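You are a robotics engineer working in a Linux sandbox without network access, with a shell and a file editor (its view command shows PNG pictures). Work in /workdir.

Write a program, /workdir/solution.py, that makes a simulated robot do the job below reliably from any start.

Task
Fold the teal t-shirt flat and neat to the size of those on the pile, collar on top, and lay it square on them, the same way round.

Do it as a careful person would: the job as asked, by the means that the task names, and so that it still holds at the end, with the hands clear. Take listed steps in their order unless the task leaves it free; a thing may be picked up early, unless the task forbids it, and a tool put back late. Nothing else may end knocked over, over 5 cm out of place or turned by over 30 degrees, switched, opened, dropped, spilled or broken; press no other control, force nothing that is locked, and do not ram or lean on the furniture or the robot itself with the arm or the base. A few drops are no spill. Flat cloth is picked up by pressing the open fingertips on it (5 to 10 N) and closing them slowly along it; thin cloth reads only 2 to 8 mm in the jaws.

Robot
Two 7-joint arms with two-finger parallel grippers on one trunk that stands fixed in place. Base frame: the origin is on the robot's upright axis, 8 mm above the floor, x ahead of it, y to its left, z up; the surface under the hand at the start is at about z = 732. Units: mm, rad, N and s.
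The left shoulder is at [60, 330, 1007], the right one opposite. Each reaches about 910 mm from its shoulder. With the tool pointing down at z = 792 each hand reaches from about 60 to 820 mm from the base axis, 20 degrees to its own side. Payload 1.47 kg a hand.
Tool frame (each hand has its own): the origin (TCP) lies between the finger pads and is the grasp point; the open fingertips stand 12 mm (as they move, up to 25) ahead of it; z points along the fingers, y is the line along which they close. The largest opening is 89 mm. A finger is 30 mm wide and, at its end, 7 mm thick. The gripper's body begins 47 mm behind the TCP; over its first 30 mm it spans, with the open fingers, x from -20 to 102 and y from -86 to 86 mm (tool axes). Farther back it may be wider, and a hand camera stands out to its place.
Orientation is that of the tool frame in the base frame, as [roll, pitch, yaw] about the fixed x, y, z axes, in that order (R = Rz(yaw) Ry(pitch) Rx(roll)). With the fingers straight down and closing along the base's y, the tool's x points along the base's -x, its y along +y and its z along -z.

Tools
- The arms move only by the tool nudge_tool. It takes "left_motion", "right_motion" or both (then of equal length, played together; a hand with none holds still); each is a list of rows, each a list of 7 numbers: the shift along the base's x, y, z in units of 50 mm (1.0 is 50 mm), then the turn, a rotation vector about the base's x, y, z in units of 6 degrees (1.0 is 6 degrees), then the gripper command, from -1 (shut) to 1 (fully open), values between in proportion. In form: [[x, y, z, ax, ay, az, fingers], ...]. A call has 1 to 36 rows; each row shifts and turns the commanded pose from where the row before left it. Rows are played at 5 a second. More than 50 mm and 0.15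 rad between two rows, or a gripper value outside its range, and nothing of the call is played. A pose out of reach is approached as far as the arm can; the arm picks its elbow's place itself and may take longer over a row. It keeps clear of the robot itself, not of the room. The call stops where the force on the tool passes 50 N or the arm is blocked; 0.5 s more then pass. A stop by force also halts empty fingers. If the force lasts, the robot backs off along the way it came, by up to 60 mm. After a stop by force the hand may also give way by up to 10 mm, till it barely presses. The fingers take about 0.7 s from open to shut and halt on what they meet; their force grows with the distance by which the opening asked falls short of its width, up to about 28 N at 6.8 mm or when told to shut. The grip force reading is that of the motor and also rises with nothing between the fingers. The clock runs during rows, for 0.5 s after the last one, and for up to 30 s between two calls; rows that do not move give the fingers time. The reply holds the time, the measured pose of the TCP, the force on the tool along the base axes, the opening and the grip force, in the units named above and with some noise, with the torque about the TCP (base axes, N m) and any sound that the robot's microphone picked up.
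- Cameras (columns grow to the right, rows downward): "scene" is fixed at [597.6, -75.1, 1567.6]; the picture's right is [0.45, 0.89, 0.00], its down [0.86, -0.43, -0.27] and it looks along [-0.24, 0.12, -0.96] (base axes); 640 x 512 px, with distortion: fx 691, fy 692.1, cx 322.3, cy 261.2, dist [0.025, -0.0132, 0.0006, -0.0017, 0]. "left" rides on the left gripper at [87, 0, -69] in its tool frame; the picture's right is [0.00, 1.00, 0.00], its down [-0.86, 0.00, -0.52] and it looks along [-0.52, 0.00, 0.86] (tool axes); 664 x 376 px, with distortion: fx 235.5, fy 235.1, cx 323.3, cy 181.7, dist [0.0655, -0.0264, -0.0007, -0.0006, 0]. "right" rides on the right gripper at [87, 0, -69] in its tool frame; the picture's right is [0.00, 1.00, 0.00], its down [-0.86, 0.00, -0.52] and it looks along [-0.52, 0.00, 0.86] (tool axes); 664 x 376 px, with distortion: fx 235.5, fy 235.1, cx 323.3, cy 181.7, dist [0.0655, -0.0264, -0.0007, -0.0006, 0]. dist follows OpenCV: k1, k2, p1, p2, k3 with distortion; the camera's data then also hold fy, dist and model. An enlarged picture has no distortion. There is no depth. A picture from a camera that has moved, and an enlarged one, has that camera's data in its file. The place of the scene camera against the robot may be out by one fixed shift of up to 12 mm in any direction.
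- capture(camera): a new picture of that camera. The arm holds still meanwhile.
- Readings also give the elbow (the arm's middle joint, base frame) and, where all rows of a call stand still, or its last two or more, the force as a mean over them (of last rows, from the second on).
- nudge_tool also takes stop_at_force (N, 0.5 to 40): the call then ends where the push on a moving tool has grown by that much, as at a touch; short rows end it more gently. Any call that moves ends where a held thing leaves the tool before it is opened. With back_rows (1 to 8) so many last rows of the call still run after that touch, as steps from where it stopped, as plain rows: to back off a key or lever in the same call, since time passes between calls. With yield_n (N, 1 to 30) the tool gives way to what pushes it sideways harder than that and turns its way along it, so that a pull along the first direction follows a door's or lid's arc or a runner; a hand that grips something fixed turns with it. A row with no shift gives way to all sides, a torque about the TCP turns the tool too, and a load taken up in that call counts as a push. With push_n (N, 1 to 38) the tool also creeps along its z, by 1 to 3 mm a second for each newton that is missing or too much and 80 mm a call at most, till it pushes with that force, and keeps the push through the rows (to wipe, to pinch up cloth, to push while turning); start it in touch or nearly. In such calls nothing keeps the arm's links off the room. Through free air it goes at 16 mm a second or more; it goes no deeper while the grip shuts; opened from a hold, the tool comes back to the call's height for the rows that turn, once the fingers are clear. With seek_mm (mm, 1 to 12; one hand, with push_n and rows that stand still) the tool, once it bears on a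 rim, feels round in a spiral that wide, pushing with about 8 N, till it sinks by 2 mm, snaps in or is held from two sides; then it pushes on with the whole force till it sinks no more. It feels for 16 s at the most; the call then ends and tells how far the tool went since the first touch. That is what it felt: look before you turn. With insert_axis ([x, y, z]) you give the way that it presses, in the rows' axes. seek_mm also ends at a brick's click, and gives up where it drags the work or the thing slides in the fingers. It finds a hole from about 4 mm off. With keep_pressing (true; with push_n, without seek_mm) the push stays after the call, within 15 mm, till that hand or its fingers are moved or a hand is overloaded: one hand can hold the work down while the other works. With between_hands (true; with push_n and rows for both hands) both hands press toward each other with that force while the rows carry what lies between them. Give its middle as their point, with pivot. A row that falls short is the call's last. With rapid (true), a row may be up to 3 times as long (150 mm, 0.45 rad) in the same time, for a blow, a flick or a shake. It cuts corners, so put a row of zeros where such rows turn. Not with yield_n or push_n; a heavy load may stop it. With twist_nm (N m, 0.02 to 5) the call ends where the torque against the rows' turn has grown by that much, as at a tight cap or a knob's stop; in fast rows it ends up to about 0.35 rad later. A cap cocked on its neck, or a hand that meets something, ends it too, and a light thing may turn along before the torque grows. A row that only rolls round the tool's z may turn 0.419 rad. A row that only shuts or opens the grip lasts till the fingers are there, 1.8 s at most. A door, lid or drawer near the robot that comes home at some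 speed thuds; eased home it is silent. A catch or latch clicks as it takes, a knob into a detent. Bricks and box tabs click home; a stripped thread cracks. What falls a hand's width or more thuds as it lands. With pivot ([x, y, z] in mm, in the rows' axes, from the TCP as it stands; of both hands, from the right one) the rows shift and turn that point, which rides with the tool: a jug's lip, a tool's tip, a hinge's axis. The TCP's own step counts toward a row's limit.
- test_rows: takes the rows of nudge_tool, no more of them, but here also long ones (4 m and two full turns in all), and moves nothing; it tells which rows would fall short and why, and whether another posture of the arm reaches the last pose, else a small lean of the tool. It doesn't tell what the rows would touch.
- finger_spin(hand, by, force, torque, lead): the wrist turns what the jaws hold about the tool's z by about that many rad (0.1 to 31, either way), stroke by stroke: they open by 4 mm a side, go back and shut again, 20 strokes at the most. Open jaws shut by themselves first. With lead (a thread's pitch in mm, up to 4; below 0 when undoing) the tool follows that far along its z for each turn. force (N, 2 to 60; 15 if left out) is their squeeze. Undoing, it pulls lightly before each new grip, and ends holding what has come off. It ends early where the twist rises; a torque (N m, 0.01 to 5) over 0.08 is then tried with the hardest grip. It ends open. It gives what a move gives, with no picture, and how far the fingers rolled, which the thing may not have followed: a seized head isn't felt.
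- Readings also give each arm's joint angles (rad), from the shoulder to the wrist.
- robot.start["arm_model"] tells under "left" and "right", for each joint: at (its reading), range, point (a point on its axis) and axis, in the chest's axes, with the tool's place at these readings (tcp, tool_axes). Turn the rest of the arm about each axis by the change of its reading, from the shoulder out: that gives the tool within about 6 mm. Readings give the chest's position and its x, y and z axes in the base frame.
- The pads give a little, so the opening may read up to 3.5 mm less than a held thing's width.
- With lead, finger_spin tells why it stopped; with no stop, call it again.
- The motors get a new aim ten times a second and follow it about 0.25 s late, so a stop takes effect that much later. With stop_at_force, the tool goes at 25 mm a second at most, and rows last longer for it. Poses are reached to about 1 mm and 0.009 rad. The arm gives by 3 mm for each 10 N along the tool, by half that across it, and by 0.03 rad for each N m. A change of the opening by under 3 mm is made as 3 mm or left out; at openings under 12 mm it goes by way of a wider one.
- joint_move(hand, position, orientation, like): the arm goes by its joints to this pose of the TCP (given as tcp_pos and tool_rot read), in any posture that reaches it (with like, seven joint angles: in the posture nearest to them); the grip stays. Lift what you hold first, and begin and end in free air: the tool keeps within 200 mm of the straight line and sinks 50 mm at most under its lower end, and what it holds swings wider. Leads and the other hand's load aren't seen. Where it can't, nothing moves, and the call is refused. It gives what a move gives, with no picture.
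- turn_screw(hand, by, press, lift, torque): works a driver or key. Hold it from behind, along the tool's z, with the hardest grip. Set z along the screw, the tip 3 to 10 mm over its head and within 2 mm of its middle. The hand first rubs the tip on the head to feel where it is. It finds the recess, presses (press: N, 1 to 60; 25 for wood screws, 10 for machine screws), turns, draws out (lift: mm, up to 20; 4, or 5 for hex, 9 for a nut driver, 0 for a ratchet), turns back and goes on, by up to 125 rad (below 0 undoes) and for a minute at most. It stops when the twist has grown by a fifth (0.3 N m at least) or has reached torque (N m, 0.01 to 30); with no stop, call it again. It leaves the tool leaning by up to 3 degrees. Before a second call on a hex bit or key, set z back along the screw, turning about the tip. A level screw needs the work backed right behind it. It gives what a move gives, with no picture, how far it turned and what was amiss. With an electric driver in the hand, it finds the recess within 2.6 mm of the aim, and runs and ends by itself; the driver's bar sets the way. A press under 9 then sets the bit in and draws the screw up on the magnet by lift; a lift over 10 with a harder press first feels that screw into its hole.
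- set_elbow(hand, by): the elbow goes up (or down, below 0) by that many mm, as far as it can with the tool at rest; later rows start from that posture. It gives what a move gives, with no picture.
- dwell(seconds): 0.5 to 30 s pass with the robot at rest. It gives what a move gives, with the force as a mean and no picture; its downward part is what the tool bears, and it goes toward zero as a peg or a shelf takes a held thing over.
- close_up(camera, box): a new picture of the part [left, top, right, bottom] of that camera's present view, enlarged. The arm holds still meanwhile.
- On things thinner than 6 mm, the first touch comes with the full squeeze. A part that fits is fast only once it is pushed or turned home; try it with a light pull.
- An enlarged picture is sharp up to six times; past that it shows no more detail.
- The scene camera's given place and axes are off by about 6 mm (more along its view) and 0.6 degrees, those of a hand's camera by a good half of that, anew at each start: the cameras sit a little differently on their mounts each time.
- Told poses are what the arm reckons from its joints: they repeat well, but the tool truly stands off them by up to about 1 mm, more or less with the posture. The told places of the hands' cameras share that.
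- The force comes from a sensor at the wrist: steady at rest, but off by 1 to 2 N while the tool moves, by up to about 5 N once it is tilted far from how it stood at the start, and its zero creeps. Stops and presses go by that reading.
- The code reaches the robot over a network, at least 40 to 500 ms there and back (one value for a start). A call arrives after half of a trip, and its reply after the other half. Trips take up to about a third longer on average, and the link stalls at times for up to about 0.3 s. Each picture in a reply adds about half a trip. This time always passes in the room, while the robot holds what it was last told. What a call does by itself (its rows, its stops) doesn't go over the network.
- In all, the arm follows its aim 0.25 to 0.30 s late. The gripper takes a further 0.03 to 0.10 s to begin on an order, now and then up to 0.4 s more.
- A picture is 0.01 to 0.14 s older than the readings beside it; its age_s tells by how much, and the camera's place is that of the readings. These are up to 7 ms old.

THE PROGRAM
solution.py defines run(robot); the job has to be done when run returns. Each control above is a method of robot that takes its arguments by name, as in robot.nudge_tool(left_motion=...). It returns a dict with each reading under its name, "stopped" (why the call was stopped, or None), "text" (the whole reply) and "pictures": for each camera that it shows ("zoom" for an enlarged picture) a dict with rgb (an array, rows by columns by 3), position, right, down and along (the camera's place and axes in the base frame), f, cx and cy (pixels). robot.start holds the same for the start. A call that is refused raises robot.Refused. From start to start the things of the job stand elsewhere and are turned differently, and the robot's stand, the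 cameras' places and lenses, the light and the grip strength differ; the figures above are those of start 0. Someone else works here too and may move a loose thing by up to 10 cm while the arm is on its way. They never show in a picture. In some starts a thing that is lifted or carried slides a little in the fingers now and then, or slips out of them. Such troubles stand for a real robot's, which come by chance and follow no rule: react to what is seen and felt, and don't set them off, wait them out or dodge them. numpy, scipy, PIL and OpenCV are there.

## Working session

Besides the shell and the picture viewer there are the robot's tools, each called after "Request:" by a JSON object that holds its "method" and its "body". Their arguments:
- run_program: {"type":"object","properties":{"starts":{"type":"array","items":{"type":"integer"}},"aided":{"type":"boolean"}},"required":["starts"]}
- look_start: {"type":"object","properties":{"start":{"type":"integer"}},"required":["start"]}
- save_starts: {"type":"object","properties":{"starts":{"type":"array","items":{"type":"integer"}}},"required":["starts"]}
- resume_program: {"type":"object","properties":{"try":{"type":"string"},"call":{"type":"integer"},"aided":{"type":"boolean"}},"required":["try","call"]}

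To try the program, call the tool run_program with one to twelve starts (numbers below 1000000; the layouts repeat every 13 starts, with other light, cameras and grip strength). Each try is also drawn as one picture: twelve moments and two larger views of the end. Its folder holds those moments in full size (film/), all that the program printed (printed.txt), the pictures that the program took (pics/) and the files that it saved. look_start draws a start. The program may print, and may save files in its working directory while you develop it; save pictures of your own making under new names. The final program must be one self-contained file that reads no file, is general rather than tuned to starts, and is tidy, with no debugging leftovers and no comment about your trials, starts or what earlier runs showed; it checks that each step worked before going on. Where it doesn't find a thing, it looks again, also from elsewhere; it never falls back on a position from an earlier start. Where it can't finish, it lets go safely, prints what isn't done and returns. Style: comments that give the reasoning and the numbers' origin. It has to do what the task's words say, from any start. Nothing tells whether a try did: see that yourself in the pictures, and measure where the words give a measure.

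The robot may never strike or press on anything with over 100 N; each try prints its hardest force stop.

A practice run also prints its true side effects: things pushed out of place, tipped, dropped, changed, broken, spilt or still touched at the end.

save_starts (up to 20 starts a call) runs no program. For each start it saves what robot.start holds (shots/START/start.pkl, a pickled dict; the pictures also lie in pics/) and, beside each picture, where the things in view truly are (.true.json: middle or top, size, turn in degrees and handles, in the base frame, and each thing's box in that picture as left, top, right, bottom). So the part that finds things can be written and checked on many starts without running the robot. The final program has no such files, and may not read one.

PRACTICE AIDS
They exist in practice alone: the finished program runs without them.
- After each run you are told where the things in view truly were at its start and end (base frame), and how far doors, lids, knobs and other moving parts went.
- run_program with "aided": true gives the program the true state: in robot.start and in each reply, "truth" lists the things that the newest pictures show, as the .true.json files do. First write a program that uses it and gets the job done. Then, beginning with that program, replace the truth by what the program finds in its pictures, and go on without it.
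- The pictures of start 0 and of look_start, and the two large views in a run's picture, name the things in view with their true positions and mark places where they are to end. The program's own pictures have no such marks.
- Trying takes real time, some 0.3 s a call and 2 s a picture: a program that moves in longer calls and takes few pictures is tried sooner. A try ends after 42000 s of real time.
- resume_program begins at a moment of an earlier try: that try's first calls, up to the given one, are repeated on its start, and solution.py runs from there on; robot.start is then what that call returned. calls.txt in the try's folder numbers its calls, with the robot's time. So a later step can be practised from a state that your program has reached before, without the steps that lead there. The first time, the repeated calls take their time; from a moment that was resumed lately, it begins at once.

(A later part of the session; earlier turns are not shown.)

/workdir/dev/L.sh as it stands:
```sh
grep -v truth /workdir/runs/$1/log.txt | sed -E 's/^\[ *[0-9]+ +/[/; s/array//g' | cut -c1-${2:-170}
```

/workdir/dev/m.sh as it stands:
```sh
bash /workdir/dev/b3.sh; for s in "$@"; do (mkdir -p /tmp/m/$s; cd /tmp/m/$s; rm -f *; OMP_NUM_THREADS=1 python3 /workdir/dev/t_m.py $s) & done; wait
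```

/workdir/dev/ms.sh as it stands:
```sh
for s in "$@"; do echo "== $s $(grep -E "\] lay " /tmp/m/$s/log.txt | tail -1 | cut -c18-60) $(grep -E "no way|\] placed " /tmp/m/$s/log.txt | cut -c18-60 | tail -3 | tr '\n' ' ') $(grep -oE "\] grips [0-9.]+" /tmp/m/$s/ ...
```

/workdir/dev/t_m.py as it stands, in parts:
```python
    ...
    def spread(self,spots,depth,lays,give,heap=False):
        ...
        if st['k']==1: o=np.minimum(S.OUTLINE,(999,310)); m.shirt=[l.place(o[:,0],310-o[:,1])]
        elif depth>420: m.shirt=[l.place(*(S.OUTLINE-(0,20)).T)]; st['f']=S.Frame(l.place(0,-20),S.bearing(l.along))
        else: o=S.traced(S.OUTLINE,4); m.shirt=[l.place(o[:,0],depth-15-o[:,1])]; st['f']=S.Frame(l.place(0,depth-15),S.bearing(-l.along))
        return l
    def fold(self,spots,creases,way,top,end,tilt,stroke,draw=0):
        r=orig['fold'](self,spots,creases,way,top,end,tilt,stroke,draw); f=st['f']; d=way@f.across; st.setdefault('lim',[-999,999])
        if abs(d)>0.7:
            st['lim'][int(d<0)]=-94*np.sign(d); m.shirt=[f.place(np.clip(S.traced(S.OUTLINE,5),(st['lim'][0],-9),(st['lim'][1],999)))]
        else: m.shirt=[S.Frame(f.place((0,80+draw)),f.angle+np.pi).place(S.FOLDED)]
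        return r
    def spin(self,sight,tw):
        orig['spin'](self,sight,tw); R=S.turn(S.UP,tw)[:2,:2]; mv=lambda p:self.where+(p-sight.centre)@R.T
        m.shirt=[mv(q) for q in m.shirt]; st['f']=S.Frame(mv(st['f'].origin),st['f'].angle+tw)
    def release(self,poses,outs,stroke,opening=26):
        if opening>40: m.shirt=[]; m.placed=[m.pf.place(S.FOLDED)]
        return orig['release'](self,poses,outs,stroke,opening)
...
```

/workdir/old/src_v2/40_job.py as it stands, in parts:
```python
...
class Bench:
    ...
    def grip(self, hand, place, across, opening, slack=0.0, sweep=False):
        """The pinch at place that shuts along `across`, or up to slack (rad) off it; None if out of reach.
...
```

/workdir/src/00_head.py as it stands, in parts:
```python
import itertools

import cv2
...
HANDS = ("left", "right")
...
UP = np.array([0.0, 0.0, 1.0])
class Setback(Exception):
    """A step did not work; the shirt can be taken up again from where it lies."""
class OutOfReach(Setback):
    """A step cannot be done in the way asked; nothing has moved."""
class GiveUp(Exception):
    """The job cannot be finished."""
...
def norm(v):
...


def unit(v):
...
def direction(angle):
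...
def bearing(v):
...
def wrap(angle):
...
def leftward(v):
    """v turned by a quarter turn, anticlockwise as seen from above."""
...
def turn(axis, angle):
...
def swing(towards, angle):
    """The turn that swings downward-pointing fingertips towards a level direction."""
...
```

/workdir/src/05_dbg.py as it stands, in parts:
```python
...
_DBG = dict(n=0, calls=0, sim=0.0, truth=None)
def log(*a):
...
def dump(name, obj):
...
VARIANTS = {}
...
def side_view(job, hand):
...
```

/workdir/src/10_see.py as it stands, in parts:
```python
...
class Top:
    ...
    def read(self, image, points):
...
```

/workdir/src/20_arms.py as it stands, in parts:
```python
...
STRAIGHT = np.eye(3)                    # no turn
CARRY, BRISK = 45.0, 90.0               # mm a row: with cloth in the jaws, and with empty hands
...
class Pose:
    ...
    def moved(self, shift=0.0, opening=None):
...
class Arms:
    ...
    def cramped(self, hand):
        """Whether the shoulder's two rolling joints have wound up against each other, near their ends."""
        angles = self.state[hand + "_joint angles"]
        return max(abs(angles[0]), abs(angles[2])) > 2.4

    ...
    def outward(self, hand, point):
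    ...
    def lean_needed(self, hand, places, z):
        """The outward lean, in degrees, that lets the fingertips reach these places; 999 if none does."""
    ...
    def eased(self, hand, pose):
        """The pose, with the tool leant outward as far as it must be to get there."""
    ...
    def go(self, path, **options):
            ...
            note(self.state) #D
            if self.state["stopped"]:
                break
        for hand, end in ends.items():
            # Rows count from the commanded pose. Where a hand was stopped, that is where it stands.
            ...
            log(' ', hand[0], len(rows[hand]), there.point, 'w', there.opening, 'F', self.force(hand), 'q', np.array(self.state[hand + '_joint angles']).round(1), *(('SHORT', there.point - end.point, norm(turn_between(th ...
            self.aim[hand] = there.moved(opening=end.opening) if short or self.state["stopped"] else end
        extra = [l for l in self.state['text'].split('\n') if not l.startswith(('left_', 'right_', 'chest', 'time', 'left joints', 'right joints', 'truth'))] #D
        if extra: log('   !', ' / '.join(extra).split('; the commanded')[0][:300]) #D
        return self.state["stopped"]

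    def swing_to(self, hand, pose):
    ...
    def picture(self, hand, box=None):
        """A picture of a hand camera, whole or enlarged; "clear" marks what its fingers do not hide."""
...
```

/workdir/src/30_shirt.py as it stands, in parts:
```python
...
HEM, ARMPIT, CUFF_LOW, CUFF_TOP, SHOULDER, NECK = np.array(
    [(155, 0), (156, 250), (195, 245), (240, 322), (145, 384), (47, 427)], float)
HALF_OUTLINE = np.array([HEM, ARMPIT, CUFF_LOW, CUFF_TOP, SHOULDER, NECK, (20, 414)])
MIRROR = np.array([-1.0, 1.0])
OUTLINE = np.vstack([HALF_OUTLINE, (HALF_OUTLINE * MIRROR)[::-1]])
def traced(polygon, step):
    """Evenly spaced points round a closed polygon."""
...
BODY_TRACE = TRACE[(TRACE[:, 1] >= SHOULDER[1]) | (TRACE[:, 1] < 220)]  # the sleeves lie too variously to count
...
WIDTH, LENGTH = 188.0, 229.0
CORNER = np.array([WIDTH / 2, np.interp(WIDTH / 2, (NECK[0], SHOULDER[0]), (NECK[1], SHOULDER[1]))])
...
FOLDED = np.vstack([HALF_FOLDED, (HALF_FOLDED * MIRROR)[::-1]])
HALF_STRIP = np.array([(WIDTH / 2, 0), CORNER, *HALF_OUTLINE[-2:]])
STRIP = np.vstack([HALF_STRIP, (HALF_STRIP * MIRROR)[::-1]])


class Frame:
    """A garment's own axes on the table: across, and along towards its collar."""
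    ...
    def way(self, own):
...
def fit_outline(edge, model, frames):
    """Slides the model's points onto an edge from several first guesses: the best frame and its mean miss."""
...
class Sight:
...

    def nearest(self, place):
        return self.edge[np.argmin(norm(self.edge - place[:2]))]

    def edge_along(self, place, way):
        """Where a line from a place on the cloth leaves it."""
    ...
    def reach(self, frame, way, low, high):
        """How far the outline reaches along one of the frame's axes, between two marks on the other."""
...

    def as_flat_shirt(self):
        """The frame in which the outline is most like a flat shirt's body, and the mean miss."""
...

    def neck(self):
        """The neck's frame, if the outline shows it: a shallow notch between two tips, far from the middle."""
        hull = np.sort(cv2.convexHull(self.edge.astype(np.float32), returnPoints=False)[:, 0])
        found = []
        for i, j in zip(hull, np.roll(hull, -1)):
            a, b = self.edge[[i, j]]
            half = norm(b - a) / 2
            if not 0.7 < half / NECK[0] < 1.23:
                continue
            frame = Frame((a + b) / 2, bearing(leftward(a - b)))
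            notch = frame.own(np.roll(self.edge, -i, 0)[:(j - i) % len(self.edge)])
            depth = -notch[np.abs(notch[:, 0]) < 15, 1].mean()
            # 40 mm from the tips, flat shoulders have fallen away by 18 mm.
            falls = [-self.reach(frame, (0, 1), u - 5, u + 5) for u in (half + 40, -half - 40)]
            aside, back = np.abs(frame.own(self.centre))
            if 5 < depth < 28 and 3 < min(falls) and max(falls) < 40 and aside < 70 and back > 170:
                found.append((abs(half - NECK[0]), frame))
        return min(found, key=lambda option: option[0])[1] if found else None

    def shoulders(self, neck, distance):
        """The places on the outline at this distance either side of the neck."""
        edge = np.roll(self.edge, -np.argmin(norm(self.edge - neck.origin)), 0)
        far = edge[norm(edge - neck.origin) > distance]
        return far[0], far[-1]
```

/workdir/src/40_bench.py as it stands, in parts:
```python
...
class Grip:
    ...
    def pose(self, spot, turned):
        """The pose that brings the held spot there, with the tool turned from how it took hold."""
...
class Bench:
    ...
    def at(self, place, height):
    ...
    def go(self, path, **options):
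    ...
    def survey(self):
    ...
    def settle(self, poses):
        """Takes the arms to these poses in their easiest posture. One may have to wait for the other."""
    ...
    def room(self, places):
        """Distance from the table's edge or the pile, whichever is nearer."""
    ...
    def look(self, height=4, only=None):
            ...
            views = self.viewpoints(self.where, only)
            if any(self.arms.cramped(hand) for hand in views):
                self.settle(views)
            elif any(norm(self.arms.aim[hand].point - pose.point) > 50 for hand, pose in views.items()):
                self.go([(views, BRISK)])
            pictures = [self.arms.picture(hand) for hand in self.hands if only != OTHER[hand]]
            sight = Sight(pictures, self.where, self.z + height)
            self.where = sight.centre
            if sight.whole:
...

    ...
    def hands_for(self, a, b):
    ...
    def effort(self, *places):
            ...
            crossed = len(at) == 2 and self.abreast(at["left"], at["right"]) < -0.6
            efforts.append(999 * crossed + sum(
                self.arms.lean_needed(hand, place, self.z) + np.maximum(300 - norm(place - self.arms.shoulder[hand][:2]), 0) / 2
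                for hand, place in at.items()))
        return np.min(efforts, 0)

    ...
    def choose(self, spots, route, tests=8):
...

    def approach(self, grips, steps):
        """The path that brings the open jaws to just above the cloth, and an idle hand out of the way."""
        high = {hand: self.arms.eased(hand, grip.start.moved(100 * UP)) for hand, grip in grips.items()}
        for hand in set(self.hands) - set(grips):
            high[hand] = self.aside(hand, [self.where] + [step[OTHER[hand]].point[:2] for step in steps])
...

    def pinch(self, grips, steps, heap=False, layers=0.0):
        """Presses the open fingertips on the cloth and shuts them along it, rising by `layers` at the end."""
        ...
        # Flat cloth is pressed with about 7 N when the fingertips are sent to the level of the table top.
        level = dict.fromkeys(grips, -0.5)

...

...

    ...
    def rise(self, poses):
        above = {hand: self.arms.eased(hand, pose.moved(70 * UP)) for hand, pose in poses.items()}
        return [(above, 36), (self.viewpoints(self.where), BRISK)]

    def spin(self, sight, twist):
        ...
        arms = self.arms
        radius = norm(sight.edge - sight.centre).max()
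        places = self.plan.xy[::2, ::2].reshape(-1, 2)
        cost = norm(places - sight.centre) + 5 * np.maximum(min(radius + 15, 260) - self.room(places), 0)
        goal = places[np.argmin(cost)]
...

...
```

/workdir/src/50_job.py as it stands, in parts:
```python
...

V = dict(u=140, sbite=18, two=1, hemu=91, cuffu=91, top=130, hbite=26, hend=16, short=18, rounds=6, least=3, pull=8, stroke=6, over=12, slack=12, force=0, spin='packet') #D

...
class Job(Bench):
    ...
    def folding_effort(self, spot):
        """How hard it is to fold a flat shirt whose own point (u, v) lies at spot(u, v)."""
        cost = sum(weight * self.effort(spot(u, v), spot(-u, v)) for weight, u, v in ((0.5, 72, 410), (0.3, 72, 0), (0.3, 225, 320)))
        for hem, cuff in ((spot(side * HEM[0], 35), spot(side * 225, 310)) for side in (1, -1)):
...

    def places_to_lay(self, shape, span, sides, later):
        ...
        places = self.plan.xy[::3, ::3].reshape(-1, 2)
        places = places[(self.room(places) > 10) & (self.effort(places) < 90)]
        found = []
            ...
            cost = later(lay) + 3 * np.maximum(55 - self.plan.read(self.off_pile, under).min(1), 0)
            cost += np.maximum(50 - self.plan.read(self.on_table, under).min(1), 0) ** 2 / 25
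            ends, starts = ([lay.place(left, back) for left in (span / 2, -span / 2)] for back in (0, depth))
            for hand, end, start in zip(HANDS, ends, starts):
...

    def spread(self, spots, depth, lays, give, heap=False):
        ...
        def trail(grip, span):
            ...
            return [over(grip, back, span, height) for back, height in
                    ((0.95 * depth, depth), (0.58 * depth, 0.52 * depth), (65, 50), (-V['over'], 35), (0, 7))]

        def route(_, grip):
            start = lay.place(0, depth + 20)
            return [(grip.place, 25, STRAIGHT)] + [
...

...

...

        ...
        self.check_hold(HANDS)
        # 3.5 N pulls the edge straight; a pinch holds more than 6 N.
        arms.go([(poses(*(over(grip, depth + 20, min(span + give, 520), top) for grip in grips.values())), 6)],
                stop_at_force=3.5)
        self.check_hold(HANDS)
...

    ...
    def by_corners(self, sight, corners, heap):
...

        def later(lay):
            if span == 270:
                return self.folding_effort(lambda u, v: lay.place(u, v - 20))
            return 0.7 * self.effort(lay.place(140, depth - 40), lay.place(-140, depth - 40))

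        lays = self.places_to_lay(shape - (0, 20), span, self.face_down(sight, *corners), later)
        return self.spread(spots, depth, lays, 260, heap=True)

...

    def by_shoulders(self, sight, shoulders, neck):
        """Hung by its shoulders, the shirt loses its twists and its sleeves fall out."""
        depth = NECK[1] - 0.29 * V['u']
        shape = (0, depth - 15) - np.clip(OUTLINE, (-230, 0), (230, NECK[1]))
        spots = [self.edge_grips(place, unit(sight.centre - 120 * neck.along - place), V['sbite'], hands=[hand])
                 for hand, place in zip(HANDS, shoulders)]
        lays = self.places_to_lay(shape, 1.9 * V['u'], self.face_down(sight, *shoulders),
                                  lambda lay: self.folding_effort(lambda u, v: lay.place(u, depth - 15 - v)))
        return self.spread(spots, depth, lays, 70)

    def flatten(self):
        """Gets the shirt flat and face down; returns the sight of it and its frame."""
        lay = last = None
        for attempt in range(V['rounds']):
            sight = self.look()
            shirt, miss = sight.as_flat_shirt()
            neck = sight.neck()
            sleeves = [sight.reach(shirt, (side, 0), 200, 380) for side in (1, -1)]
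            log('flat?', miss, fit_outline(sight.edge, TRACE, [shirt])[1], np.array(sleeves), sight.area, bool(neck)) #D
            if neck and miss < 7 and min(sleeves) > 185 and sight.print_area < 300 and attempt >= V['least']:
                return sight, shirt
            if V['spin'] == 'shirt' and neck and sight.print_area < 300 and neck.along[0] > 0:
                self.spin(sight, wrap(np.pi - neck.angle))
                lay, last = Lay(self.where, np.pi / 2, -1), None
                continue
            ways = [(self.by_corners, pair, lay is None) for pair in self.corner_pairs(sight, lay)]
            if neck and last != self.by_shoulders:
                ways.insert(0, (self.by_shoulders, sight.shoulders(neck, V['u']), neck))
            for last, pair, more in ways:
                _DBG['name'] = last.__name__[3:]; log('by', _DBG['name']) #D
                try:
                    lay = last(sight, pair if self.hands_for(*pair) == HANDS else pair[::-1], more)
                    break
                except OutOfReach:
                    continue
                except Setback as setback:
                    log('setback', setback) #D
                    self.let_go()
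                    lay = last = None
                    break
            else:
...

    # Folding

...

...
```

View /workdir/view/o.png

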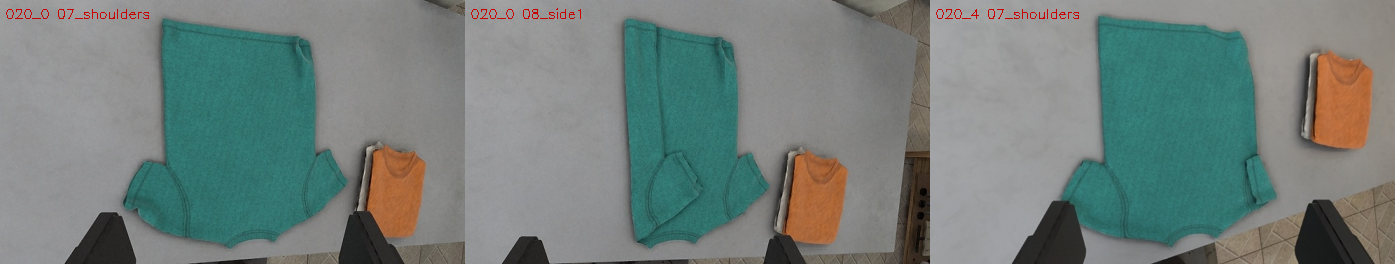

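```bash
cd /workdir && grep -rh "out of reach, approached" runs/*/log.txt runs/*/printed.txt | cut -c1-420 | sort | uniq | head -4; grep -A1 "c67\]   r" runs/020_start4/log.txt | tail -1 | cut -c1-400; sed -n 64,68p runs/020_start4/calls.txt | cut -c1-200; for s in 12; do grep -E "\]   l |jm left" runs/020_start$s/log.txt | sed -E 's/^\[[^]]*\] +//; s/ w .* q / /; s/SHORT.*//' | tail -22; done
```

```text
[ 1157 196.3 c13]    ! right hand out of reach, approached as far as the arm can: row 3 (row 3: the arm is stretched; short by 43.0 mm and 0.0 rad)
[ 1577 165.4 c66]    ! right hand out of reach, approached as far as the arm can: row 4 (row 4: joint 1 at its end (1 is at the shoulder); short by 11.0 mm and 0.0 rad)
[ 1579 168.3 c67]    ! right hand out of reach, approached as far as the arm can: row 1 (row 1: joint 1 at its end (1 is at the shoulder); short by 32.0 mm and 0.017 rad)
[ 1612 141.9 c63]    ! right hand out of reach, approached as far as the arm can: row 4 (row 4: joint 1 at its end (1 is at the shoulder); short by 45.0 mm and 0.035 rad)
[ 1579 168.3 c67]    ! right hand out of reach, approached as far as the arm can: row 1 (row 1: joint 1 at its end (1 is at the shoulder); short by 32.0 mm and 0.017 rad)
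64 162.0 s close_up
65 162.8 s test_rows
66 165.4 s nudge_tool
67 168.3 s nudge_tool
68 169.9 s nudge_tool
l 5 [572, 169, 745] [-0.1  0.5  0.4  2.  -0.3  0.7  1.9]
l 6 [572, 168, 746] [-0.1  0.5  0.4  2.  -0.3  0.7  1.9]
l 10 [352, 137, 1143] [-0.1 -0.4  0.5  1.8  0.2  1.7  1.7]
l 23 [351, 170, 1144] [-0.1 -0.5  0.4  1.9  0.2  1.7  1.6] 
l 29 [484, 189, 1145] [-0.2 -0.6  0.3  2.2  0.7  1.  -0.3]
l 8 [425, 136, 767] [-1.5 -0.3  2.   2.4  0.5  0.6  1. ]
l 5 [426, 136, 747] [-1.6 -0.4  2.1  2.4  0.6  0.6  0.9]
l 6 [441, 124, 747] [-1.6 -0.5  2.2  2.3  0.7  0.6  0.9]
l 14 [872, 136, 1201] [-2.5 -0.8  2.2  0.9  0.9  0.6  0.6]
l 24 [872, 183, 1201] [-2.5 -0.8  2.2  0.9  0.9  0.7  0.5] 
l 30 [568, 190, 1146] [-0.5 -0.3  0.5  2.   0.7  1.  -0.3]
l 15 [734, 202, 749] [-0.1  1.   0.4  1.1 -0.4  1.1 -0.7]
l 11 [356, 167, 1153] [-0.3 -0.5  0.5  1.8  0.2  1.8 -0.8]
l 7 [356, 206, 1154] [-0.3 -0.5  0.4  1.9  0.2  1.8 -0.9]
l 29 [494, 192, 1145] [-0.5 -0.6  0.4  2.2  0.8  1.1 -0.4]
l 16 [440, -117, 746] [-1.5 -0.9  2.2  1.7  0.8  1.   0.4]
l 13 [441, -13, 755] [-1.7 -0.5  2.3  2.2  1.4  0.7 -0.5]
l 11 [547, 185, 1145] [-2.   0.5  2.4  2.1 -0.2  0.8  0.3]
l 16 [738, 212, 894] [-2.8 -0.6  3.   1.5  0.1  0.8  0.1] 
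l 4 [749, 215, 817] [-2.6 -0.8  2.7  1.5  0.5  0.7 -0.1]
l 5 [749, 215, 923] [-2.5 -0.7  2.5  1.3  0.5  1.  -0.1]
l 4 [541, 220, 1145] [-2.3  0.5  2.6  2.1  0.   0.9  0.1]
```

```bash
cd /workdir && mkdir -p old/src_v5 && cp src/*.py old/src_v5/ && python3 - <<'E'
def sub(s,a,b):
    assert s.count(a)==1,(s.count(a),a); return s.replace(a,b)
p='src/20_arms.py'; s=open(p).read()
s=sub(s,'''"""Whether the shoulder's two rolling joints have wound up against each other, near their ends."""
        angles = self.state[hand + "_joint angles"]
        return max(abs(angles[0]), abs(angles[2])) > 2.4''','''"""Whether the upper arm has rolled so far that one more errand could take it to its end."""
        return abs(self.state[hand + "_joint angles"][2]) > 1.0''')
s=sub(s,'''            if self.state["stopped"]:
                break
''','''            stopped = self.state["stopped"] or ("an arm fell short" if "out of reach" in self.state["text"] else None)
            if stopped:
                break
''')
s=sub(s,'''if short or self.state["stopped"] else end''','''if short or stopped else end''')
s=sub(s,'''        return self.state["stopped"]
''','''        return stopped
''')
open(p,'w').write(s)

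p='src/30_shirt.py'; s=open(p).read()
a=s.index("    def as_flat_shirt(self)")
s=s[:a]+'''    def neck(self):
        """The neck's frame, if the outline shows it: a shallow notch between two tips, on a line of symmetry."""
        hull = np.sort(cv2.convexHull(self.edge.astype(np.float32), returnPoints=False)[:, 0])
        best, neck = 0.835, None  # about the hollow of a shoulder, up to 83 % of a flat shirt mirrors onto itself
        for i, j in zip(hull, np.roll(hull, -1)):
            a, b = self.edge[[i, j]]
            half = norm(b - a) / 2
            if not 0.7 < half / NECK[0] < 1.3 or norm((a + b) / 2 - self.centre) < 178:
                continue
            chord = Frame((a + b) / 2, bearing(leftward(a - b)))
            notch = chord.own(np.roll(self.edge, -i, 0)[:(j - i) % len(self.edge)])
            depth = -notch[np.abs(notch[:, 0]) < 15, 1].mean()
            # 40 mm from the tips, flat shoulders have fallen away by 18 mm.
            falls = [-self.reach(chord, (0, 1), u - 5, u + 5) for u in (half + 40, -half - 40)]
            axis = Frame(chord.origin, bearing(chord.origin - self.centre))
            symmetry = self.top.read(self.mask, axis.place(axis.own(self.top.xy[self.mask]) * MIRROR)).mean()
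            if 4 < depth < 28 and 2 < min(falls) and max(falls) < 45 and symmetry > best:
                best, neck = symmetry, axis
        return neck

    def beside(self, neck, distance):
        """The places on the outline at this distance either side of the neck."""
        edge = np.roll(self.edge, -np.argmin(norm(self.edge - neck.origin)), 0)
        return edge[norm(edge - neck.origin) > distance][[0, -1]]


'''
s=sub(s,'''    def nearest(self, place):
        return self.edge[np.argmin(norm(self.edge - place[:2]))]

''','')
s=sub(s,"HALF_STRIP = np.array([(WIDTH / 2, 0), CORNER, *HALF_OUTLINE[-2:]])\nSTRIP = np.vstack([HALF_STRIP, (HALF_STRIP * MIRROR)[::-1]])\n","")
open(p,'w').write(s)

p='src/40_bench.py'; s=open(p).read()
s=sub(s,'''            efforts.append(999 * crossed + sum(
                self.arms.lean_needed(hand, place, self.z) + np.maximum(300 - norm(place - self.arms.shoulder[hand][:2]), 0) / 2
                for hand, place in at.items()))
''','''            leans = np.array([self.arms.lean_needed(hand, place, self.z) for hand, place in at.items()])
            nearness = np.array([300 - norm(place - self.arms.shoulder[hand][:2]) for hand, place in at.items()])
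            efforts.append(999 * crossed + np.sum(leans + np.clip(6 * (leans - 34), 0, 300) + np.maximum(nearness, 0) / 2, 0))
''')
s=sub(s,'''            if any(self.arms.cramped(hand) for hand in views):
                self.settle(views)
            elif any(norm(self.arms.aim[hand].point - pose.point) > 50 for hand, pose in views.items()):
                self.go([(views, BRISK)])
''','''            if any(norm(self.arms.aim[hand].point - pose.point) > 50 for hand, pose in views.items()):
                self.arms.go([(views, BRISK)])
            if cramped := {hand: pose for hand, pose in views.items() if self.arms.cramped(hand)}:
                self.settle(cramped)
''')
s=sub(s,'''                    continue
        self.go([(poses, BRISK)])
''','''                    continue
        if waiting:
            self.arms.go([(poses, BRISK)])
''')
s=sub(s,'''        high = {hand: self.arms.eased(hand, grip.start.moved(100 * UP)) for hand, grip in grips.items()}
''','''        high = {hand: self.drawn_back(hand, grip.start, 85) for hand, grip in grips.items()}
''')
s=sub(s,'''    def approach(self, grips, steps):''','''    def drawn_back(self, hand, pose, height):
        """A pose above this one and nearer to the hand's own shoulder, where it is not under the other arm."""
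        return self.arms.eased(hand, pose.moved(np.append(-0.5 * height * self.arms.outward(hand, pose.point), height)))

    def approach(self, grips, steps):''')
s=sub(s,"self.arms.eased(hand, pose.moved(70 * UP)) for hand, pose in poses.items()}\n        return [(above, 36), ","self.arms.eased(hand, pose.moved(50 * UP)) for hand, pose in poses.items()}\n        back = {hand: self.drawn_back(hand, pose, 60) for hand, pose in above.items()}\n        return [(above, 26), (back, BRISK), ")
s=sub(s,"def pinch(self, grips, steps, heap=False, layers=0.0):","def pinch(self, grips, steps, heap=False, layers=0.0, deeper=0.0):")
s=sub(s,"level = dict.fromkeys(grips, -0.5)","level = dict.fromkeys(grips, -0.5 - deeper)")
s=sub(s,"        radius = norm(sight.edge - sight.centre).max()\n","")
s=sub(s,"        cost = norm(places - sight.centre) + 5 * np.maximum(min(radius + 15, 260) - self.room(places), 0)","        cost = norm(places - sight.centre) + 5 * np.maximum(160 - self.room(places), 0)  # its corners sweep 145 mm")
open(p,'w').write(s)

p='src/50_job.py'; s=open(p).read()
a=s.index("V = dict("); b=s.index("\n",a)
s=s[:a]+"V = dict(u=165, sbite=18, hemu=86, cuffu=(85, 82), cend=13, top=130, hbite=26, hend=16, short=22, rounds=9, stroke=6, over=12, slack=10, cu=52, grow=3, rake=0.25, low=12, open=44, drop=0, tries=1) #D"+s[b:]
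s=sub(s,"((0.5, 72, 410), (0.3, 72, 0), (0.3, 225, 320))","((0.5, 65, 395), (0.2, 65, 30))")
s=sub(s,"(self.room(places) > 10) & (self.effort(places) < 90)","(self.room(places) > -15) & (self.effort(places) < 200)")
s=sub(s,"for back in (0, depth))","for back in (0, 0.95 * depth + 25))")
s=sub(s,"            cost += np.maximum(50 - self.plan.read(self.on_table, under).min(1), 0) ** 2 / 25","            cost += np.maximum(45 - self.plan.read(self.on_table, under).min(1), 0) ** 2 / 25")
s=s.replace("depth + 20","0.95 * depth")
s=sub(s,'''        # 3.5 N pulls the edge straight; a pinch holds more than 6 N.''','''        # 2.5 N pulls the edge straight. The hands run on a little, and a pinch lets go at about 6 N.''')
s=sub(s,"for grip in grips.values())), 6)],\n                stop_at_force=3.5)","for grip in grips.values())), 4)],\n                stop_at_force=2.5)")
s=sub(s,'''        def later(lay):
            if span == 270:
                return self.folding_effort(lambda u, v: lay.place(u, v - 20))
            return 0.7 * self.effort(lay.place(140, depth - 40), lay.place(-140, depth - 40))

        lays = self.places_to_lay(shape - (0, 20), span, self.face_down(sight, *corners), later)
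''','''        # It is taken by its other end next, so the end that is held now may lie right at the table's edge.
        lays = self.places_to_lay(np.maximum(shape - (0, 20), (-999, 45)), span, self.face_down(sight, *corners),
                                  lambda lay: 0.7 * self.effort(lay.place(150, depth - 50), lay.place(-150, depth - 50)))
''')
a=s.index("    def by_shoulders(self"); b=s.index("    # Folding")
s=s[:a]+'''    def by_shoulders(self, sight, shoulders, neck):
        """Hung by its shoulders, the shirt loses its twists and its sleeves fall out."""
        span = norm(shoulders[0] - shoulders[1])
        depth = np.interp(span / 2, (NECK[0], CUFF_TOP[0]), (NECK[1], CUFF_TOP[1])) + 10
        shape = (0, depth - 15) - np.clip(OUTLINE, (-230, 0), (230, NECK[1]))
        spots = [self.edge_grips(place, unit(neck.place((0, -330)) - place), V['sbite'], 1.0, hands=[hand])
                 for hand, place in zip(HANDS, shoulders)]
        lays = self.places_to_lay(shape, span, self.face_down(sight, *shoulders),
                                  lambda lay: self.folding_effort(lambda u, v: lay.place(u, depth - 15 - v)))
        return self.spread(spots, depth, lays, 70)

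    def shoulder_pair(self, sight, neck):
        """Held just past its seams, a sleeve stays spread. One that is folded back must hang free instead."""
        own = neck.own(sight.edge)
        on_line = own[own[:, 1] > -0.5 * np.abs(own[:, 0]), 0]
        return sight.beside(neck, V['u'] if min(on_line.max(), -on_line.min()) > 185 else 125)

    def flatten(self):
        """Gets the shirt flat and face down where it can be folded; returns the sight of it and its frame."""
        lay, hung = None, 0
        for _ in range(V['rounds']):
            sight = self.look()
            ways = [(self.by_corners, pair, lay is None) for pair in self.corner_pairs(sight, lay)]
            if neck := sight.neck():
                shirt, miss = fit_outline(sight.edge, BODY_TRACE, [Frame(neck.place((0, -NECK[1])), neck.angle)])
                sleeve = min(sight.reach(shirt, (side, 0), 200, 380) for side in (1, -1))
                effort = self.folding_effort(lambda u, v: shirt.place((u, v)))
                log('flat?', miss, sleeve, effort, sight.area, self.room(shirt.place(OUTLINE)).min()) #D
                # A curled cuff ends up inside the folds; it is put up with once hanging has not cured it.
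                if (miss < 4 + 0.3 * hung and sleeve > CUFF_TOP[0] - 14 * max(hung, 1) and sight.print_area < 300
                        and effort < 250 and self.room(shirt.place(OUTLINE)).min() > 0):
                    return sight, shirt
                if hung < 3:
                    ways.insert(0, (self.by_shoulders, self.shoulder_pair(sight, neck), neck))
            for step, pair, more in ways:
                _DBG['name'] = step.__name__[3:]; log('by', _DBG['name']) #D
                try:
                    lay = step(sight, pair if self.hands_for(*pair) == HANDS else pair[::-1], more)
                    hung = hung + 1 if step == self.by_shoulders else 0
                    break
                except OutOfReach:
                    continue
                except Setback as setback:
                    log('setback', setback) #D
                    self.let_go()
                    lay = None
                    break
            else:
                raise GiveUp("the hands cannot get to the shirt")
        self.look() #D
        raise GiveUp("the shirt would not lie flat")

'''+s[b:]
a=s.index("    def fold(self")
s=s[:a]+'''    def fold(self, spots, creases, way, top, end, tilt, stroke, attempt, draw=0.0):
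        """Carries spots along `way`, each to its mirror image in its crease, and strokes them down there.

        With draw, the whole shirt is first pulled that far the other way."""
        def route(number, grip):
            radius = (creases[number] - grip.place) @ way
            height = top or 15 + 0.5 * radius
            steps = [(grip.place + (2 * radius * share - draw) * way, rise * height + (1 - rise) * end[number] * (share > 0.5),
                      swing(-way, tilt * min(1, 1.5 * share)))
                     for share, rise in ((0.03, 0.3), (0.15, 0.7), (0.35, 1), (0.65, 1), (0.85, 0.7), (0.97, 0.3), (1, 0))]
            return [(grip.place - back * way, 20, STRAIGHT) for back in (0, draw) if draw] + steps

        grips, steps = self.choose(spots, route)
        self.pinch(grips, steps, deeper=0.7 * attempt)
        self.go([(step, 35) for step in steps])
        self.check_hold(grips)
        self.go(self.release(steps[-1], [way] * 2, stroke))

    def see_folded(self, shirt, sides):
        """Checks that the shirt lies flat with just these sides folded in; returns the sight of it and its frame."""
        sight = self.look(6)
        unmoved = np.all([side * BODY_TRACE[:, 0] < 70 for side in (0, *sides)], 0)
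        creases = [(side * V['hemu'], v) for side in sides for v in range(10, 400, 20)]
        shirt, miss = fit_outline(sight.edge, np.vstack([BODY_TRACE[unmoved], *creases]),
                                  [shirt, Frame(sight.centre - 210 * shirt.along, shirt.angle)])
        own = shirt.own(sight.edge)
        log('widths', miss, np.ptp(own[:, 1]), np.array([[sight.reach(shirt, (s, 0), v - 10, v + 10) for v in (15, 100, 200, 300, 385)] for s in (1, -1)])) #D
        reaches = {side: np.max(side * own[:, 0]) for side in (1, -1)}
        if (miss > 6.5 or abs(np.ptp(own[:, 1]) - NECK[1]) > 22
                or any(reach > WIDTH / 2 + 12 if side in sides else reach < 195 for side, reach in reaches.items())):
            raise Setback("a side is not folded as it should be")
        return sight, shirt

    def fold_side(self, side, sight, shirt, attempt):
        out = side * shirt.across
        own = shirt.own(sight.edge)
        cuff = sight.edge[np.argmax(side * own[:, 0] * (own[:, 1] > 230))]
        edges = [sight.edge_along(shirt.place((side * 110, 45 + 15 * attempt)), out),
                 sight.edge_along(cuff - 45 * out - 10 * shirt.along, out)]
        log('side', [shirt.own(e).round() for e in edges]) #D
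        spots = [self.edge_grips(edge, -out, 18 + 5 * attempt) for edge in edges]
        creases = [shirt.place((side * u, 0)) for u in (V['hemu'], V['cuffu'][side < 0])]
        ends = [7, 9 if side > 0 else V['cend']]
        if attempt < 2:
            with contextlib.suppress(OutOfReach):
                return self.fold(spots, creases, -out, None, ends, 0.5, 18, attempt)
        for k in (0, 1):
            self.fold(spots[k:k + 1], creases[k:], -out, None, ends[k:], 0.5, 18, attempt)

    def fold_in_half(self, sight, shirt, attempt):
        # The strip's own middle line, from its two ends.
        ends = [shirt.place(((sight.reach(shirt, (1, 0), v - 30, v + 30) - sight.reach(shirt, (-1, 0), v - 30, v + 30)) / 2, v))
                for v in (60, 350)]
        strip = Frame(sight.edge_along(ends[0], -shirt.along), bearing(ends[1] - ends[0]))
        neck = sight.reach(strip, (0, 1), -70, 70)
        edges = [sight.edge_along(strip.place((side * (sight.reach(strip, (side, 0), 360, 390) - 19), 350)), strip.along)
                 for side in (1, -1)]
        beyond = NECK[1] - CORNER[1] + V['short']
        crease = strip.place((0, (neck - beyond) / 2))
        draw = min(range(0, 161, 40), key=lambda draw: draw / 5 + self.effort(*strip.place([(72, draw - 50), (-72, draw - 50)])) ** 2 / 200)
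        log('half', neck, draw, [strip.own(e).round() for e in edges]) #D
        self.where = strip.place((0, 80 + draw))
        spots = [self.edge_grips(edge, -strip.along, V['hbite'] + 4 * attempt, 1.15) for edge in edges]
        for draw in (draw, draw / 2, draw + 40):
            with contextlib.suppress(OutOfReach):
                return self.fold(spots, [crease] * 2, -strip.along, V['top'], [V['hend']] * 2, 0, 28, attempt, draw)
        raise OutOfReach("the hands cannot fold the shirt in half where it lies")

    def see_packet(self, angle):
        """Checks that the shirt is folded to the pile's size, print up; returns the sight of it and its frame."""
        sight = self.look(10)
        packet, miss = fit_outline(sight.edge, traced(FOLDED, 5), [Frame(sight.centre, angle)])
        size = np.ptp(packet.own(sight.edge), axis=0)
        log('size', size, miss, sight.print_area, sight.area / size.prod()) #D
        if miss > 9 or np.abs(size - (WIDTH, LENGTH)).max() > 24 or sight.print_area < 1000:
            raise Setback("the folded shirt is not the size and shape of the others")
        return sight, packet

    # Putting it on the pile

    def put_on_pile(self, sight, packet, attempt):
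        fold = -sight.reach(packet, (0, -1), -60, 60)
        length = sight.reach(packet, (0, 1), -70, 70) - fold
        drop = 412 - length - 26 + V['drop']
        edges = [sight.edge_along(packet.place((side * 50, fold + drop)), side * packet.across) for side in (1, -1)]
        packet = Frame(packet.place((packet.own(np.mean(edges, 0))[0], fold)), packet.angle)
        goal = Frame(self.pile.place((0, -length / 2 - 3)), self.pile.angle)
        twist, half, height = wrap(goal.angle - packet.angle), norm(edges[0] - edges[1]) / 2, self.pile_height
        log('packet', length, 2 * half, np.degrees(twist)) #D

        def route(number, grip):
            u = (V['cu'] + V['grow']) * (1 - 2 * number)
            steps = [(packet.place((u, drop * np.cos(a) + 25 * np.sin(a))), 10 + drop * np.sin(a), STRAIGHT) for a in (0.15, 0.6, 1.1)]
            for share in (0, 0.33, 0.66, 1):
                frame = Frame(packet.place((0, 20)) * (1 - share) + goal.place((0, -20)) * share, packet.angle + twist * share)
                steps.append((frame.place((u, 0)), drop + height + 35, turn(UP, twist * share)))
            return steps + [(goal.place((u, drop * np.cos(a) - 20 * np.sin(a))), height + V['low'] + (drop - 25) * np.sin(a), turn(UP, twist))
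                            for a in (1.57, 1.1, 0.7, 0.35, 0.12, 0)]

        grips, steps = self.choose([self.edge_grips(edge, -side * packet.across, half - V['cu'], 0.4, rake=V['rake'])
                                    for side, edge in zip((1, -1), edges)], route)
        self.pinch(grips, steps, layers=3, deeper=0.7 * attempt)
        self.go([(step, 35) for step in steps[:7]])
        dump('over', dict(pile=(self.pile.origin, self.pile.angle), z=self.z + height, pics=[self.arms.picture(h) for h in grips])) #D
        self.check_hold(grips)
        self.go([(step, 30) for step in steps[7:]])
        self.where = self.pile.origin
        self.go(self.release(steps[-1], [goal.across, -goal.across], V['stroke'], V['open']))

    def see_placed(self):
        _DBG['name'] = 'placed' #D
        sight = self.look(self.pile_height + 10, self.placer)
        own = self.pile.own(sight.edge)
        log('placed', own.min(0), own.max(0)) #D
        side_view(self, self.placer) #D

    # The whole job

    def insist(self, step, seen, see):
        """Does a step. After a setback it is tried again, as long as see() finds the shirt as it was before."""
        for attempt in range(3):
            try:
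                return step(*seen, attempt)
            except OutOfReach:
                raise
            except Setback as setback:
                log('setback', setback); _DBG['name'] = 'again' #D
                self.let_go()
                seen = see()
        raise Setback("the hands keep missing the cloth")

    def fold_and_stack(self):
        sight, shirt = self.flatten()
        _DBG['shirt'] = (shirt.origin.tolist(), float(shirt.angle)) #D
        folded = []
        for side in (1, -1):
            self.insist(functools.partial(self.fold_side, side), (sight, shirt), lambda: self.see_folded(shirt, folded))
            folded.append(side)
            _DBG['name'] = f'side{side}' #D
            sight, shirt = self.see_folded(shirt, folded)
        self.insist(self.fold_in_half, (sight, shirt), lambda: self.see_folded(shirt, folded))
        _DBG['name'] = 'half' #D
        sight, packet = self.see_packet(shirt.angle + np.pi)
        if abs(twist := wrap(self.pile.angle - packet.angle)) > 0.6:
            self.spin(sight, twist)
            sight, packet = self.see_packet(self.pile.angle)
        self.insist(self.put_on_pile, (sight, packet), lambda: self.see_packet(packet.angle))
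        self.see_placed()


def run(robot):
    V.update(VARIANTS.get(round(10 * robot.start['pictures']['scene']['position'][0]), {})); log('variant', V) #D
    job = Job(robot)
    try:
        job.survey()
        for _ in range(V['tries']):
            try:
                return job.fold_and_stack()
            except Setback as setback:
                log('restart', setback); _DBG['name'] = 'restart' #D
                trouble = setback
                job.let_go()
    except (Setback, GiveUp) as reason:
        import traceback; log(traceback.format_exc()) #D
        trouble = reason
        job.let_go()
    print("Not done:", trouble)
'''
open(p,'w').write(s)
p='src/00_head.py'; s=open(p).read(); s=sub(s,"import itertools\n","import contextlib\nimport functools\nimport itertools\n"); open(p,'w').write(s)
p='dev/t_m.py'; s=open(p).read()
s=s.replace("tilt,stroke,draw=0)","tilt,stroke,attempt,draw=0)").replace("tilt,stroke,draw)","tilt,stroke,attempt,draw)").replace("-94*","-88*").replace("m.shirt=[l.place(*(S.OUTLINE-(0,20)).T)]","m.shirt=[l.place(*(np.minimum(S.traced(S.OUTLINE,4),(200,999))-(0,20)).T)]")
s=s.replace("f.angle+np.pi).place(S.FOLDED)]","f.angle+np.pi).place(S.FOLDED)]; m.sun=[f.place((0,120+draw))+S.direction(np.arange(9)*.7)*30]").replace("m.shirt=[mv(q) for q in m.shirt];","m.shirt=[mv(q) for q in m.shirt]; m.sun=[mv(q) for q in m.sun];").replace("m.shirt=[]; m.placed","m.shirt=m.sun=[]; m.placed")
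open(p,'w').write(s)
E
bash dev/m.sh 0 1 3 4 5 6 7 8 9 10 11 12 13 2>&1 | tail -20; bash dev/ms.sh 0 1 3 4 5 6 7 8 9 10 11 12 13; grep -h "flat?" /tmp/m/{8,10,11}/log.txt | cut -c18-
```

```text
1430 solution.py
Not done: the hands cannot get to the cloth there
== 0  lay [747, 59] 80.0 [-0.98  0.17] 298.32  placed [-96, -118] [96, 113]  0.8 1.31 1.11 1.19 1.35 3.32 0.93 
== 1  lay [718, 77] 90.0 [-1.  0.] 298.37  placed [-95, -118] [96, 113]  0.98 1.24 0.96 1.24 0.98 2.63 0.96 
== 3  lay [616, -1] 90.0 [-1.  0.] 298.31  placed [-95, -118] [96, 113]  0.5 0.79 0.65 0.62 0.66 1.1 0.87 
== 4  lay [746, 84] 90.0 [-1.  0.] 298.31  placed [-96, -118] [96, 113]  1.17 1.32 1.13 1.45 1.08 3.09 1.39 
== 5  lay [706, 25] 90.0 [-1.  0.] 298.31  placed [-96, -118] [96, 113]  1.28 1.05 0.83 1.04 0.98 2.48 1.0 
== 6  lay [674, 121] 90.0 [-1.  0.] 300.23  placed [-95, -118] [96, 113]  0.81 1.21 0.91 0.83 0.79 1.88 0.85 
== 7  lay [710, 66] 90.0 [-1.  0.] 298.36  placed [-95, -118] [96, 114]  0.68 1.14 0.89 1.11 0.95 2.54 1.15 
== 8  lay [517, 77] 90.0 [1. 0.] 297.73  placed [-95, -118] [96, 113]  1.74 2.06 1.93 2.82 3.08 1.14 1.84 
== 9  lay [690, 13] 90.0 [-1.  0.] 300.18  placed [-96, -118] [96, 113]  0.87 1.0 0.79 0.97 0.91 1.87 1.03 
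== 10  lay [477, -28] 90.0 [1. 0.] 299.21  no way [37, 48] 0 0  1.71 1.55 1.6 2.1 2.2 1.0 
== 11  lay [665, 257] 90.0 [-1.  0.] 299.6  no way [31, 24] 0 0  placed [-96, -118] [96, 113]  1.04 1.27 1.02 0.88 1.9 2.33 0.95 
== 12  lay [749, 33] 90.0 [-1.  0.] 298.29  placed [-96, -118] [95, 113]  0.77 1.4 1.14 1.28 1.16 3.11 1.12 
== 13  lay [629, -19] 90.0 [-1.  0.] 298.31  placed [-95, -118] [96, 113]  0.58 0.85 0.68 0.66 0.74 1.14 1.21 
 flat? 0.92 200.98 78.04 140988.0 42.5
 flat? 1.02 238.02 50.07 143196.0 27.5
 flat? 0.87 201.51 41.41 141032.0 37.5
 flat? 0.87 238.99 19.22 143208.0 28.48
 flat? 0.92 202.01 280.84 141008.0 -7.5
 flat? 0.8 237.97 23.35 143024.0 30.45
```

```bash
cd /workdir && ls && wc -l src/*.py
```

```text
__pycache__
dev
old
pics
runs
shots
solution.py
src
start0
view
   74 src/00_head.py
   47 src/05_dbg.py
  142 src/10_see.py
  246 src/20_arms.py
  166 src/30_shirt.py
  397 src/40_bench.py
  358 src/50_job.py
   68 src/59_xlib.py
    9 src/60_x.py
   12 src/70_resume.py
   31 src/80_x.py
 1550 total
```

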